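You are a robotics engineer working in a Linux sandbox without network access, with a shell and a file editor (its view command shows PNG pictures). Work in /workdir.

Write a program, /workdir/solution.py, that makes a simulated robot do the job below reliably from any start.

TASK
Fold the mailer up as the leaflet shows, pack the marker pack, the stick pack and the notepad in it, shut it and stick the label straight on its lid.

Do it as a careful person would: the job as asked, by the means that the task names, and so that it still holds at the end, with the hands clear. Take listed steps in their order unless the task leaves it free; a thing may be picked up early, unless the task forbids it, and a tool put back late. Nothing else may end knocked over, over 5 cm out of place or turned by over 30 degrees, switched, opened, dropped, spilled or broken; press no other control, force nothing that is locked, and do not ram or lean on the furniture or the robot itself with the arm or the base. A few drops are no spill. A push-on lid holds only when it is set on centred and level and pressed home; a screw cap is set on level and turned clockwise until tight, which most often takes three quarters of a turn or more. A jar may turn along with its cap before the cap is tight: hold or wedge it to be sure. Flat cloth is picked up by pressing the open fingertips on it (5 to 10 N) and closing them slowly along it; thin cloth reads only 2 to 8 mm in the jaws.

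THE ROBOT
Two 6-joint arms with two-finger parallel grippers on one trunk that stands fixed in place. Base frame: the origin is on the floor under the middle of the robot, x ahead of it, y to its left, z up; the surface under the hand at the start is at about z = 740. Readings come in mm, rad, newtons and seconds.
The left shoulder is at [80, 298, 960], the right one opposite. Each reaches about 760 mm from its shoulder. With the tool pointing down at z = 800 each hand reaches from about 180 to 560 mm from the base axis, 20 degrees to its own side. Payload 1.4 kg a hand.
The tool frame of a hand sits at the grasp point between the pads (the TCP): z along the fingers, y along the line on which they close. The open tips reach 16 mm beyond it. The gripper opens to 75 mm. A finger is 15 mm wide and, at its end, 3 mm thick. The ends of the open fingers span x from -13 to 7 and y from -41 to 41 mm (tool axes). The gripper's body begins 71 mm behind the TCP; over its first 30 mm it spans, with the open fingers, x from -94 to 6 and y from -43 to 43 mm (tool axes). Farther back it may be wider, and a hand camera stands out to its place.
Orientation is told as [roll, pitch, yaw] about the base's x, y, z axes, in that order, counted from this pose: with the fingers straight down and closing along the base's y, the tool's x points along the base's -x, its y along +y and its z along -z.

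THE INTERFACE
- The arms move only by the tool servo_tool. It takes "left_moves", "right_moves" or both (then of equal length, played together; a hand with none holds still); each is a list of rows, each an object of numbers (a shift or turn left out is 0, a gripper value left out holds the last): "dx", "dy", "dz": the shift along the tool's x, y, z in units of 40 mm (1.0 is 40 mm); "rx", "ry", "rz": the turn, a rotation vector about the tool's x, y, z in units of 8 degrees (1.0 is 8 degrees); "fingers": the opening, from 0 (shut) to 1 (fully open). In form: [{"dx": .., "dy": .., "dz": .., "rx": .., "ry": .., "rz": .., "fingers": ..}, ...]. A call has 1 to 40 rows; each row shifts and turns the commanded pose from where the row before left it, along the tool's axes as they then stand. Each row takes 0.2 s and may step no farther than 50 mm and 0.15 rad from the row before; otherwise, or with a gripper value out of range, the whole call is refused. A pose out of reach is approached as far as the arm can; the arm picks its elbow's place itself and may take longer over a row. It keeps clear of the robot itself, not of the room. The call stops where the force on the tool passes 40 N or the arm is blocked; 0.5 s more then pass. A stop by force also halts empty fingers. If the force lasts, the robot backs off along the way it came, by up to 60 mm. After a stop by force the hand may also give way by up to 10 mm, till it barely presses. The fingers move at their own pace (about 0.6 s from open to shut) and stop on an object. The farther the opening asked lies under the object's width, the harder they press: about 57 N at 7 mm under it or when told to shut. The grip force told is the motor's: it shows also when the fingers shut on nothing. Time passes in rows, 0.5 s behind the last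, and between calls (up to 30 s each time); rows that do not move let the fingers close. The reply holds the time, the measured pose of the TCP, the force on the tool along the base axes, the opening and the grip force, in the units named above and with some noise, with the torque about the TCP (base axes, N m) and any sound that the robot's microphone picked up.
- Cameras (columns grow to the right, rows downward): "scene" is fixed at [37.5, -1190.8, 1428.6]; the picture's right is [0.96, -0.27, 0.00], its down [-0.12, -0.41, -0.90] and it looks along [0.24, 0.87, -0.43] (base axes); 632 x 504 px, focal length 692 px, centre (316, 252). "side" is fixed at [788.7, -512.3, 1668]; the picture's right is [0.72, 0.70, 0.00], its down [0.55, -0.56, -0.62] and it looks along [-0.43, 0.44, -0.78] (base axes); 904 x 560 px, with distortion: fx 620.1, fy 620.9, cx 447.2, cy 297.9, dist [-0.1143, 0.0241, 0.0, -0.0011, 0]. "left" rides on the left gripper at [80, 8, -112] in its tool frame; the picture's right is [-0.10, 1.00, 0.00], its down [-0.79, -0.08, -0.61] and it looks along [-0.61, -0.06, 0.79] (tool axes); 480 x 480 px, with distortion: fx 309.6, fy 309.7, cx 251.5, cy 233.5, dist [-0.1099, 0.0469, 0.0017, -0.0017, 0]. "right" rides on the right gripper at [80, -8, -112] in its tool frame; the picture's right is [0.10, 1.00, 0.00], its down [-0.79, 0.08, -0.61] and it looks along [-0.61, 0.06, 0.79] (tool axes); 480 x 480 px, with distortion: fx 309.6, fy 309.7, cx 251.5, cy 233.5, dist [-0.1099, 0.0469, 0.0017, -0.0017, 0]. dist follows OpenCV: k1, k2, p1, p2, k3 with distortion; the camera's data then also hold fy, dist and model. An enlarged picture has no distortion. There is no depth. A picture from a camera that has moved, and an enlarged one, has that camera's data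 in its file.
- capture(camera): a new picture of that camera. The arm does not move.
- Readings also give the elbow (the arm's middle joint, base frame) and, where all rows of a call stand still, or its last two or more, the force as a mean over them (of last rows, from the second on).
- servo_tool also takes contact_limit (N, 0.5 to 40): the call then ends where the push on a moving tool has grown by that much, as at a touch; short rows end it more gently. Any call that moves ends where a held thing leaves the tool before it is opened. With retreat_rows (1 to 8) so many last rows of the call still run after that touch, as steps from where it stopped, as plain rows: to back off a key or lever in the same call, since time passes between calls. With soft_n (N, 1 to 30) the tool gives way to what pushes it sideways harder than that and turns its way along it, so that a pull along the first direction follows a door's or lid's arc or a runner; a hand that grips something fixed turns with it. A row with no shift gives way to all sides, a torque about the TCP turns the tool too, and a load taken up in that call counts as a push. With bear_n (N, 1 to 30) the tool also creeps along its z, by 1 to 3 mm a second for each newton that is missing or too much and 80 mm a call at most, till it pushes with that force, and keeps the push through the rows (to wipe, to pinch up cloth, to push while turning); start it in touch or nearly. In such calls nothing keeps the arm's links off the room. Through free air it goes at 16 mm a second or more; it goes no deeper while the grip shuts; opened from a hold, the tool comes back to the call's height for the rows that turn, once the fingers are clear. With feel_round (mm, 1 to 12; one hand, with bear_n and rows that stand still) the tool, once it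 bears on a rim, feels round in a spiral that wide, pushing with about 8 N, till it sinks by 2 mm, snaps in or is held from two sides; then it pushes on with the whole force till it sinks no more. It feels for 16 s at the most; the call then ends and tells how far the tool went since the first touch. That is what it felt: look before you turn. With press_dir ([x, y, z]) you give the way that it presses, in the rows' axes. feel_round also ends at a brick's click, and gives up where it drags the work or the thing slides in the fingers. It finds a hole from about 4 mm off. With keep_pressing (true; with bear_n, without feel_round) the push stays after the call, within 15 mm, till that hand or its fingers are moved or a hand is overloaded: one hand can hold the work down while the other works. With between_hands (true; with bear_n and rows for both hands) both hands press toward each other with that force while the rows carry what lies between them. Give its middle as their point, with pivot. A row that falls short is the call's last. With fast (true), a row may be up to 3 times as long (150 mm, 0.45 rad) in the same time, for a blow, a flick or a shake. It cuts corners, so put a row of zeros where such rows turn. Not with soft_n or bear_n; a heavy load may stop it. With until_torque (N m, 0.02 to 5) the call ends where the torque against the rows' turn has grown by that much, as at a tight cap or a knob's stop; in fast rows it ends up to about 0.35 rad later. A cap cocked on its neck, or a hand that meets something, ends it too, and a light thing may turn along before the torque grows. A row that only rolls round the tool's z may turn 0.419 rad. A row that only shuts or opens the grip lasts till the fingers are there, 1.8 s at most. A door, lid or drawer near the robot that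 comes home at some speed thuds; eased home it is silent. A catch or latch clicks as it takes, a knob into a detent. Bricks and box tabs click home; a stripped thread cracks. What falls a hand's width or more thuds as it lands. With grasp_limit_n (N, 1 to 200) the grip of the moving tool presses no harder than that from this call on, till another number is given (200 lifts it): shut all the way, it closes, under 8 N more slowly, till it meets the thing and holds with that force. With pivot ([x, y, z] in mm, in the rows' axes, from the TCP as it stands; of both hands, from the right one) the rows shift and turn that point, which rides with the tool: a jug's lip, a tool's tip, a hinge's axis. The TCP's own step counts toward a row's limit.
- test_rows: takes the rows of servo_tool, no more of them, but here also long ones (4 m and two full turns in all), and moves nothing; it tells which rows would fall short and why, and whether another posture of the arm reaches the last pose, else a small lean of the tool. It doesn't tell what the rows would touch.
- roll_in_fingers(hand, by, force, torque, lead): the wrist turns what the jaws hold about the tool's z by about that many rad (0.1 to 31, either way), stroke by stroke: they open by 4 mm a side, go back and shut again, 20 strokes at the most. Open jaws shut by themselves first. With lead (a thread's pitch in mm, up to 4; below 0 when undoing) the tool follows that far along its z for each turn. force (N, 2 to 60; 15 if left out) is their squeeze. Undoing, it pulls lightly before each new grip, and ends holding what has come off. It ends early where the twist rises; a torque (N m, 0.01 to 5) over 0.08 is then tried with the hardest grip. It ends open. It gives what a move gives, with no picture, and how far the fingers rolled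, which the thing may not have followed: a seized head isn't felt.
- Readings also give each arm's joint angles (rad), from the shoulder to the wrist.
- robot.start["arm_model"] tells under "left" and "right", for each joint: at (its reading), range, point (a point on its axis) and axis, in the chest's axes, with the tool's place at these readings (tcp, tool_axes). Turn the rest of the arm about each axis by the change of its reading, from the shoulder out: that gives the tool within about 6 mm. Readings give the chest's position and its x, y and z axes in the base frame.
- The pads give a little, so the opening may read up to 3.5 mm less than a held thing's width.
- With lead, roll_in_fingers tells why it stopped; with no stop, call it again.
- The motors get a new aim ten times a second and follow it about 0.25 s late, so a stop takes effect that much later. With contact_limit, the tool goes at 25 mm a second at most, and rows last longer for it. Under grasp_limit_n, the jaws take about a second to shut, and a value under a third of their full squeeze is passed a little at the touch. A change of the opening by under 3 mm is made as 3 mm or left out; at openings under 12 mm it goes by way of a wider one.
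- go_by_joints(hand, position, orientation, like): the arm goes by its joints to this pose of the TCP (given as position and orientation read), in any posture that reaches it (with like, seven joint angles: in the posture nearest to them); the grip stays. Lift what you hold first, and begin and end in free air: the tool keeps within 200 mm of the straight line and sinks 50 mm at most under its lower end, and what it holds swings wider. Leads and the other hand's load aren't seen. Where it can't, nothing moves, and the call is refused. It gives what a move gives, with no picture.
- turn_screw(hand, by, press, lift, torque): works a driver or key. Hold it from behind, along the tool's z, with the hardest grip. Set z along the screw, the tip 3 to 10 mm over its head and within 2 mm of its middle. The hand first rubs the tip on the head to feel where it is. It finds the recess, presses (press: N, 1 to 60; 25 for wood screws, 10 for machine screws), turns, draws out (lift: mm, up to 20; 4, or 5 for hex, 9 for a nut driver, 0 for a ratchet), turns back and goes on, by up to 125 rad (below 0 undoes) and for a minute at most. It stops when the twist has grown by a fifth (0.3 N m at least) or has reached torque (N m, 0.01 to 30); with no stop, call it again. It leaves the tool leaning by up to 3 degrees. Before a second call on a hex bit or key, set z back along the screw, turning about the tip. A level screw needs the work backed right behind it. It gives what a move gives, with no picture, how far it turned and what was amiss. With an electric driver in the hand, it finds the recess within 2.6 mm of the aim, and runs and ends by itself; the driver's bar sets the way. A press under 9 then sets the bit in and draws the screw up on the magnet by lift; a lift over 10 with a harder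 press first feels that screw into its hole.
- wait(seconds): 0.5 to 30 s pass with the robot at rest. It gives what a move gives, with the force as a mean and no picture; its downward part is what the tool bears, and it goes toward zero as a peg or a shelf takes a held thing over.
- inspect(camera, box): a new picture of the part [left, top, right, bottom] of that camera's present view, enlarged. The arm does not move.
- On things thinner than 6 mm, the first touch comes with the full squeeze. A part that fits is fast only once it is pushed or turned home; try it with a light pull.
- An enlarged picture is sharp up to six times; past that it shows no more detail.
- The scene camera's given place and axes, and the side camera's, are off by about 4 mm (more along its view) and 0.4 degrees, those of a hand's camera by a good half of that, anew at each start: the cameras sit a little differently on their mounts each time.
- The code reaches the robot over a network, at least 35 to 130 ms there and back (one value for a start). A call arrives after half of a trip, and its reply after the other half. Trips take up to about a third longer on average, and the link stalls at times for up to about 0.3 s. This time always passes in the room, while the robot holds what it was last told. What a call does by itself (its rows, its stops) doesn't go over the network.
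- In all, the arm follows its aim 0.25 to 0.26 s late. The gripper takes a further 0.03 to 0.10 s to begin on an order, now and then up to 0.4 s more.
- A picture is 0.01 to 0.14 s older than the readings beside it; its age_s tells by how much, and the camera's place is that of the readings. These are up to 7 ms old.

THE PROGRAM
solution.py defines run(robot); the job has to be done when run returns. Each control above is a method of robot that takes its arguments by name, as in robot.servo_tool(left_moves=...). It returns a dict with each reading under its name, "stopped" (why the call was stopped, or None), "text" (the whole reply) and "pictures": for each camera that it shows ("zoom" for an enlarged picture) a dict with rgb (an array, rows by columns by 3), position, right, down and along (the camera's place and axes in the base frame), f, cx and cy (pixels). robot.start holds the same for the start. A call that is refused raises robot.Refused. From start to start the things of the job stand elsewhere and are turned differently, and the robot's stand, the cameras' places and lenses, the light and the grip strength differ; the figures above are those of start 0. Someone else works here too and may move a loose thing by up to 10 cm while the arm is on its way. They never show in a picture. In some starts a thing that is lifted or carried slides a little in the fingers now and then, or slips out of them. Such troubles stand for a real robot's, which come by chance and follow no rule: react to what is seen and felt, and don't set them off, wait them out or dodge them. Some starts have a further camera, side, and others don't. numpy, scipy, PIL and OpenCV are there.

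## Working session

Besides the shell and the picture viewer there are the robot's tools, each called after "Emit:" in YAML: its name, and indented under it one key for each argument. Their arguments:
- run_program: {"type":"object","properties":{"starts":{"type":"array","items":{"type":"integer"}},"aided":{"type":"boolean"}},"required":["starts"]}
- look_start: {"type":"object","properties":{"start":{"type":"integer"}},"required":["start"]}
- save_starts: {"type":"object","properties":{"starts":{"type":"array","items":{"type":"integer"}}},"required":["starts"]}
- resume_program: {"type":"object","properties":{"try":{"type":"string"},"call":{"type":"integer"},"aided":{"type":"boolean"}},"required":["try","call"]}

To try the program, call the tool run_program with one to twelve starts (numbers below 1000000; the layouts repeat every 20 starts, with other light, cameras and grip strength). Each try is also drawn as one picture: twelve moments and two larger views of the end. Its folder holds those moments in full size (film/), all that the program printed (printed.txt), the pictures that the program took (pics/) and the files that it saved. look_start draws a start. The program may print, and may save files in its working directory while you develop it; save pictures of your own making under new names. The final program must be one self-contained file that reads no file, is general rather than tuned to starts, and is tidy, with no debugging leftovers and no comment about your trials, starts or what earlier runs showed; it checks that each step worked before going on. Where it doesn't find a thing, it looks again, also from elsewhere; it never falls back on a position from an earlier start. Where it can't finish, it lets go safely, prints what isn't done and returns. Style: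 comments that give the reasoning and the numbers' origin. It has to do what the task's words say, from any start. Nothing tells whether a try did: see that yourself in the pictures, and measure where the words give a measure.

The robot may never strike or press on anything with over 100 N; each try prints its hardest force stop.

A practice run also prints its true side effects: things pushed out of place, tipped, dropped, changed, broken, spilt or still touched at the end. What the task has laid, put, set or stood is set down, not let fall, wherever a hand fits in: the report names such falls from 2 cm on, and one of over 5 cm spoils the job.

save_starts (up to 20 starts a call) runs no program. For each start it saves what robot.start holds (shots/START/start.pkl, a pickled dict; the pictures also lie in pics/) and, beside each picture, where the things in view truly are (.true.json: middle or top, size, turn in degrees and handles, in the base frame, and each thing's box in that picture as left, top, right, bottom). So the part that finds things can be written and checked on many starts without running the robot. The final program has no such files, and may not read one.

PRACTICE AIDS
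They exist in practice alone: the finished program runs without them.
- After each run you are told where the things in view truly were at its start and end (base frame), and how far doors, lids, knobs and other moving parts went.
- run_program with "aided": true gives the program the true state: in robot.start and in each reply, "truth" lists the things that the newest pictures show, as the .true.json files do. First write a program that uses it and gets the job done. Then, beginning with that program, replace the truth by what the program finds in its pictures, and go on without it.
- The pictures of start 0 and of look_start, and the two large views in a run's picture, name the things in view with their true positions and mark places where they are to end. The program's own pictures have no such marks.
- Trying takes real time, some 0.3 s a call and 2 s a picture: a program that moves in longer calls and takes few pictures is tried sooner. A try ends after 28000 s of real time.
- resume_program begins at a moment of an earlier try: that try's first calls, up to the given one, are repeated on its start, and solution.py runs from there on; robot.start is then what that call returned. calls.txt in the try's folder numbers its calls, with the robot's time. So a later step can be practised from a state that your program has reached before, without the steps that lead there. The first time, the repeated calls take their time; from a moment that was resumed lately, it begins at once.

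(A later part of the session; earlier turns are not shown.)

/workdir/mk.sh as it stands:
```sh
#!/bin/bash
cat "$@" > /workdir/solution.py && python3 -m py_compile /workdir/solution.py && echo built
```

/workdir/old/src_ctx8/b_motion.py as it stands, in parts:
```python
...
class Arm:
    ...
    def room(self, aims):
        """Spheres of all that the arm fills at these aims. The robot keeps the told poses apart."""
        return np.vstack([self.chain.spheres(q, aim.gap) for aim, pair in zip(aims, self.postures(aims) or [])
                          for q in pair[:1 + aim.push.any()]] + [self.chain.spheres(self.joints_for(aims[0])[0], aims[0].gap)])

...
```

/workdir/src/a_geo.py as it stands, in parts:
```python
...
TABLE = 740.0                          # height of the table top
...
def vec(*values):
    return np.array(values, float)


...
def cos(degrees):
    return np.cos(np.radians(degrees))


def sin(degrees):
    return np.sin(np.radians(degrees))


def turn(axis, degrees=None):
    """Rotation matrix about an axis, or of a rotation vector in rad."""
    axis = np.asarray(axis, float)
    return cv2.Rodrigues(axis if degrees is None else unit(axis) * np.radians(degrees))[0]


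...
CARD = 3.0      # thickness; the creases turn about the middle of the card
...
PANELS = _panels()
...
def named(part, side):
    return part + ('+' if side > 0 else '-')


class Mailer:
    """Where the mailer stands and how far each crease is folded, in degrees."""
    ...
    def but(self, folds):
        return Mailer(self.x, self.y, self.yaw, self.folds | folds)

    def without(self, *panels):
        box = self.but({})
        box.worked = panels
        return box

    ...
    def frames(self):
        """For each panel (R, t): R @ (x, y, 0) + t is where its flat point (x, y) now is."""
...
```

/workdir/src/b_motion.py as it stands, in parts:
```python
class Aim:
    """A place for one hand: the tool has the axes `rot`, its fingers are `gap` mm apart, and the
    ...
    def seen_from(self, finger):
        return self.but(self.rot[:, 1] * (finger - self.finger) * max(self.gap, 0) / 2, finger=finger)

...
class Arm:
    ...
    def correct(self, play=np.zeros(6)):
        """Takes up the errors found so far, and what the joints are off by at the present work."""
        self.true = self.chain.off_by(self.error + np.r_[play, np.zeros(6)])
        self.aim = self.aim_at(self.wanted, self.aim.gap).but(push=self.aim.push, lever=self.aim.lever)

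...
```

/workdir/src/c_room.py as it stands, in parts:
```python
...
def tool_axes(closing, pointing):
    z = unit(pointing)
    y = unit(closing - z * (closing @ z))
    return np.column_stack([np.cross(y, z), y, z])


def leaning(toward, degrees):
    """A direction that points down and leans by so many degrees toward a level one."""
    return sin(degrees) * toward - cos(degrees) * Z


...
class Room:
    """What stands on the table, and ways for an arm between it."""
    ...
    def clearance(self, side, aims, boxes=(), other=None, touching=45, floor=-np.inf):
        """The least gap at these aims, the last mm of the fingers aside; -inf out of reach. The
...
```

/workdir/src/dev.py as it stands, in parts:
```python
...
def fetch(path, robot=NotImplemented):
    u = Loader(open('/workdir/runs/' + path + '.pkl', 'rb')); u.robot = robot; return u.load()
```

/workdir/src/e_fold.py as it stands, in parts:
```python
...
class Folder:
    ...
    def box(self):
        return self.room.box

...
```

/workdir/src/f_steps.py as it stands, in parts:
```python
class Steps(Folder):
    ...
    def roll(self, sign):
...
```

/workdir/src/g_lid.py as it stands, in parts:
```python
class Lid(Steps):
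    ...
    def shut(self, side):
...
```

```bash
cd /workdir
mv src/e_fold.py src/f_steps.py src/g_lid.py old/
cat > src/e_paths.py <<'EOF'


# ------------------------------------------------- the ways of the fingertips

HAND = {-1: 'left', 1: 'right'}       # the hand on each side of the mailer's x
SIGN = {'left': -1, 'right': 1}
SETTING = 8                           # seconds that a crease takes to set while it is held


class Crease:
    """The crease of a panel where it now lies: `out` points along the unfolded panel and `up` is
    the side that it folds to. `along` picks a place on the crease, as on the flat blank."""

    def __init__(self, box, name, along):
        parent, point, axis, _ = PANELS[name]
        rot, shift = box.frames()[parent]
        self.origin = rot @ (vec(*point, 0) * (1 - abs(axis)) + along * abs(axis)) + shift
        self.axis, self.up = rot @ axis, rot[:, 2]
        self.out = np.cross(self.up, self.axis)

    def radial(self, angle):
        return cos(angle) * self.out + sin(angle) * self.up

    def at(self, angle, radius):
        return self.origin + radius * self.radial(angle)

    def force(self, angle, inward, onward=0.0):
        return onward * self.radial(angle + 90) - inward * self.radial(angle)

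    def pad(self, lean, finger, pitch=0.0):
        """Tool axes that turn the pad of one finger toward the crease, the tip ahead. A pitch
        along the crease, away from the robot, lengthens the reach."""
        pointing = cos(pitch) * leaning(-self.out, lean) + sin(pitch) * np.sign(self.axis[0]) * self.axis
        return tool_axes(finger * self.out, pointing)


def peel_path(crease, length, push, finger, top=28, gap=75):
    """No finger gets under the flat card, so a pad pushes against its edge and lifts it by friction."""
    rot = crease.pad(6 if gap > 60 else 10, finger)
    at = lambda angle, radius, *force: Aim(crease.at(angle, radius) - CARD / 2 * Z, rot, gap, finger, crease.force(angle, *force))
    return [at(0, length + 10, 0), at(0, length, min(push, 8), -6), at(0, length, push, -5), at(0, length, push),
            *[at(angle, length, push, push / 4) for angle in np.linspace(0, top, int(top / 14) + 1)[1:]]]


def fold_path(crease, length, start, end, finger, gap=75, pitch=0):
    """Wedges the pad under the raised edge, which rides 12 mm above the tip, and goes on with
    the tip on the panel's face."""
    aims = []
    for angle in [start, *range(int(start) + 12, end, 14), end]:
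        rot = crease.pad(np.interp(angle, (60, 120), (24, 10)), finger, np.interp(angle, (30, 90), (0, pitch)))
        at = crease.at(angle, length) + 12 * rot[:, 2] if angle < 66 else crease.at(angle, length - 14)
        at[2] = max(at[2], TABLE + 3)
        aims.append(Aim(at + CARD / 2 * crease.radial(angle - 90), rot, np.interp(angle, (90, 140), (gap, min(gap, 55))), finger,
                        crease.force(angle, np.interp(angle, (30, 65), (3, 0)), 2)))
    return [aims[0].but(15 * crease.out, push=0 * Z)] + aims


def lift_path(box, sign):
    """Wedges the pad under a side flap's peeled edge and pushes the flap upright. It curls on
    the way, so the tip draws in."""
    crease = Crease(box, named('outer', sign), 0)
    return [Aim(crease.at(angle, radius), crease.pad(lean, -sign), 75, -sign, crease.force(angle, push, push))
            for angle, radius, lean, push in ((0.5, 152, 26, 0), (0.5, 128, 26, 2), (10, 122, 26, 1.5), (25, 116, 26, 1),
                                              (45, 108, 22, 1), (65, 98, 15, 1), (82, 90, 8, 1))]


def twist_path(crease, radius, angles, slant, finger):
    """The jaws hold a panel at this radius and turn it. They point along the crease, downward,
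    slanted toward the crease by so many degrees."""
    along = crease.axis * -np.sign(crease.axis[2] or 1)
    aims = []
    for angle in angles:
        rot = tool_axes(finger * crease.radial(angle + 90), cos(slant) * along - sin(slant) * crease.radial(angle))
        aims.append(Aim(crease.at(angle, radius) + 16 * rot[:, 2], rot, -10))
    return aims


def raise_path(box, sign, start, end, last=37):
    """The jaws hold a standing back ear and turn it, and with it the back wall, about the
    wall's crease. The tool ends at the tilt `last`; past 40 degrees its camera would meet the
    front wall."""
    aims, (across, ahead, _) = [], box.axes.T
    for angle in np.linspace(start, end, int((end - start) / 8) + 2):
        tcp = Crease(box.but({'back': angle}), named('back ear', sign), 104).at(92, 42)
        rot = tool_axes(-across, leaning(ahead, last + angle - end))
        aims.append(Aim(tcp + 16 * rot[:, 2] + 12 * ahead * (angle > start), rot, -10, push=-3 * Z * (angle > start)))
    return aims


def roll_path(box, sign):
    """The back of the inner finger curls a side flap and tips it over the ears while the outer
    finger raises its outer wall; then the inner finger turns the inner wall down. The tool ends
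    tilted so far that the edge of its body, 87 mm behind the tips, can press on the roll."""
    across, ahead, _ = box.axes.T

    def aim(x, z, lean, pitch, gap, push=0.0):
        rot = turn(ahead, sign * lean) @ tool_axes(-across, leaning(ahead, pitch))
        return Aim(box.at(sign * x, 34, z), rot, gap, sign, -push * sign * across)

    return [aim(245, 34, 45, 40, 10), aim(212, 42, 45, 40, 10, 1), aim(180, 66, 45, 42, 20, 1), aim(149, 90, 45, 46, 36, 1),
            aim(108, 101, 45, 50, 46, 1), aim(78, 98, 45, 50, 52, 2), aim(62, 85, 40, 50, 60, 2), aim(57, 66, 22, 50, 54, 1),
            aim(61, 50, 5, 50, 46), aim(70, 38, 0, 50, 36), aim(84, 31, 0, 50, 22), aim(94, 29, 0, 50, 13)]


def back_ear_path(box, sign, start=12, end=155):
    return fold_path(Crease(box, named('back ear', sign), 90), 60, start, end, -sign, pitch=22)


def tray_paths(box):
    """For each hand, the aims that take the most reach or room while the tray is folded."""
    paths = {}
    for sign, side in HAND.items():
        ear = Crease(box.but({'front': 88}), named('front ear', sign), -108)
        peels = peel_path(Crease(box, named('back ear', sign), 90), 60, 6, -sign), peel_path(Crease(box, named('top', sign), 0), 70, 9, -sign)
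        paths[side] = [*roll_path(box, sign)[:5], lift_path(box, sign)[0], *back_ear_path(box, sign)[::3], peels[0][2], peels[1][0],
                       *twist_path(ear, 40, (0, 140), 0, sign), *raise_path(box, sign, 0, 32, 42)[::5]]
    return paths


def wing_twist(box, sign, end=105, pitch=50):
    crease, start = Crease(box, named('wing', sign), 207), box.folds[named('wing', sign)]
    return twist_path(crease, 38, np.linspace(start, end, 9), pitch, sign)


def wing_squeeze(box, sign, gap=15, pitch=55):
    """From the side, the near finger ploughs a half-folded wing on past square. By then the far
    finger lies behind the lid, so that shutting the jaws folds the wing on."""
    crease = Crease(box, named('wing', sign), 198)
    rot = tool_axes(sign * crease.up, leaning(-crease.out, pitch))

    def aim(out, up, rise, opening, push=0.0):
        return Aim(crease.origin + out * crease.out + up * crease.up + rise * Z, rot, opening, sign, -push * crease.out)

    return [aim(62, 28, 0, 50), aim(36, 30, 0, 50), aim(22, 40, 0, 56, 2), aim(6, 44, 6, 58, 2), aim(-12, 42, 14, 58, 2),
            aim(-26, 36, 14, 48, 2), aim(-28, gap - CARD / 2, 14, gap, 2)]


def flap_paths(box, sign):
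    """The jaws take the tuck flap and turn it level, which is as far as the wrist goes; then
    they fold it on by pushing the lid back, and draw the lid upright again. Folded to 120
    degrees the flap keeps the spring that holds the lid shut."""
    inward, plans = -sign * box.axes[:, 0], []
    for (slant, x), finger in itertools.product(((15, 0), (15, 35), (28, 0), (28, 25), (40, 15), (40, 40)), (1, -1)):
        def aim(lid, angle, tilt=None, gap=-10):
            then = box.but({'lid': lid, 'flap': angle})
            crease = Crease(then, 'flap', x * sign)
            tilt = angle if tilt is None else tilt
            rot = tool_axes(finger * crease.radial(tilt + 90), sin(slant) * inward - cos(slant) * crease.radial(tilt))
            return Aim(crease.at(angle, 30), rot, gap, box=then.without('flap'))
        first = aim(box.folds['lid'], box.folds['flap'], max(box.folds['flap'], 22))
        plans.append([first.but(-45 * first.rot[:, 2], gap=46), first, aim(0, 40), aim(-5, 66), aim(-12, 92),
                      *[aim(lean, 84 - lean) for lean in (-24, -36, -20, -4, 14, 2)]])
    return plans


def shut_paths(box, sign, gap=46):
    """The jaws straddle the ridge between lid and flap: the far fingertip pushes the lid down
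    while the near one keeps the flap turned in past the 103 degrees at which it clears the
    front wall. Once the flap is in, the near finger swings out and the far one goes on alone."""
    (across, ahead, _), plans = box.axes.T, []
    for (slant, x), finger in itertools.product(((0, 0), (15, 10), (30, 20), (42, 20)), (1, -1)):
        def axes(lean):
            return turn(across, lean) @ tool_axes(finger * ahead, leaning(-sign * across, slant))

        def aim(lid, lean, flap=112):
            crease = Crease(box.but({'lid': lid}), 'flap', x * sign)
            near = crease.at(flap, (gap * cos(lid - lean) - CARD) / sin(flap)) + CARD / 2 * crease.radial(flap - 90)
            return Aim(near, axes(lean), gap, -finger, -2.5 * sin(lid) * Z).seen_from(finger)

        ridge = Crease(box, 'flap', x * sign).origin
        path = [Aim(ridge + 11 * ahead + rise * Z, axes(lean), gap, finger) for rise, lean in ((45, 16), (15, 12), (-3, 8))]
        path += [aim(*state) for state in ((17, 5), (31, 9), (45, 20), (58, 33), (66, 40), (72, 38))]
        path += [Aim(box.at(x * sign, y, z), axes(lean), opening, finger, -5 * Z - 1.5 * ahead)
                 for y, z, lean, opening in ((-22, 87, 18, gap), (-26, 78, 8, 64), (-28, 68, 5, 68))]
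        plans.append(path)
    return plans
EOF
cat > t1.py <<'EOF'
from vis import *
eyes,rec=fetch('082_start0/rec'); room=Room(eyes.rig)
for a in eyes.rig.arms.values(): a.error[:]=0; a.correct()
names='r0 r1 r2 r3 r4 lift e0 e1 e2 e3 e4 pe ps t0 t1 b0 b1'.split()
for yaw in (-90,-105):
  for x in (360,380,400,420):
    out=[]
    for y in (-60,-20,20,60,100,140,180):
        P=tray_paths(Mailer(x,y,yaw)); out.append(','.join(s[0]+':'+names[i] for s,p in P.items() for i,a in enumerate(p) if room.clearance(s,[a])<0) or 'ok')
    print(yaw,x,' | '.join(out))
print(len(P['left']),len(names))
EOF
python3 t1.py
```

```text
-90 360 l:t0 | l:t0 | r:t0 | r:t0 | r:t0 | r:t0 | r:pe,r:t0,r:b0
-90 380 l:t0 | l:t0 | r:t0 | r:t0 | r:t0 | r:pe,r:t0,r:b0 | r:e4,r:pe,r:t0,r:t1,r:b0
-90 400 l:t0 | l:t0 | r:t0 | r:t0 | r:t0,r:b0 | r:pe,r:t0,r:b0 | r:e3,r:e4,r:pe,r:t0,r:t1,r:b0
-90 420 l:pe,l:t0,l:b0 | ok | ok | r:pe,r:t0,r:b0 | r:pe,r:t0,r:b0 | r:e4,r:pe,r:t0,r:b0 | r:e0,r:e1,r:e3,r:e4,r:pe,r:t0,r:t1,r:b0
-105 360 r:r2,r:r3,r:r4,r:t0 | r:r0,r:r1,r:r2,r:r3,r:t0 | r:r0,r:r1,r:r2,r:t0 | r:r0,r:r1,r:t0 | r:r0,r:r1,r:t0 | r:r0,r:t0 | r:r0,r:t0
-105 380 l:pe,l:b0,r:t0 | r:t0 | r:t0 | r:t0 | r:t0 | r:t0 | r:t0,r:t1
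-105 400 l:e0,l:e1,l:pe,l:b0,r:t0 | l:e0,l:pe,r:t0 | l:e0,r:t0 | r:t0 | r:t0 | r:t0 | l:e0,r:t0,r:t1,r:b0
-105 420 l:e0,l:e1,l:pe,l:b0,r:t0 | l:e0,l:e1,l:pe,l:b0,r:t0 | l:e0,l:e1,l:pe,r:t0 | l:e0,l:e1,l:pe,r:t0 | l:e0,r:t0 | l:e0,r:t0,r:b0 | l:e0,l:e1,r:e3,r:e4,r:pe,r:t0,r:t1,r:b0
17 17
```

```bash
cd /workdir && ls && cat mkx.sh && wc -l src/*.py old/*.py
```

```text
__pycache__
c1.py
c2.py
cal.pkl
calib0.py
dump.py
exp.py
k1.py
last.sh
lay.py
lays.py
log.txt
mk.sh
mkx.sh
off.py
old
pics
rect.py
runs
sheet.py
shots
solution.py
src
start0
t1.py
t2.py
t3.py
v
vis.py
#!/bin/bash
cd /workdir; ./mk.sh src/[a-c]_*.py src/d_eye.py src/d_find.py $(ls src/[e-j]_*.py) src/dev.py ${1:-exp.py}
   317 src/a_geo.py
   205 src/b_motion.py
   109 src/c_room.py
   245 src/d_eye.py
   217 src/d_find.py
    75 src/dev.py
   176 src/e_paths.py
    33 old/dev2.py
    13 old/dev3.py
   198 old/e_fold.py
   118 old/f_steps.py
   163 old/g_lid.py
    60 old/x_arm.py
    20 old/x_base.py
    24 old/x_kin.py
  1973 total
```

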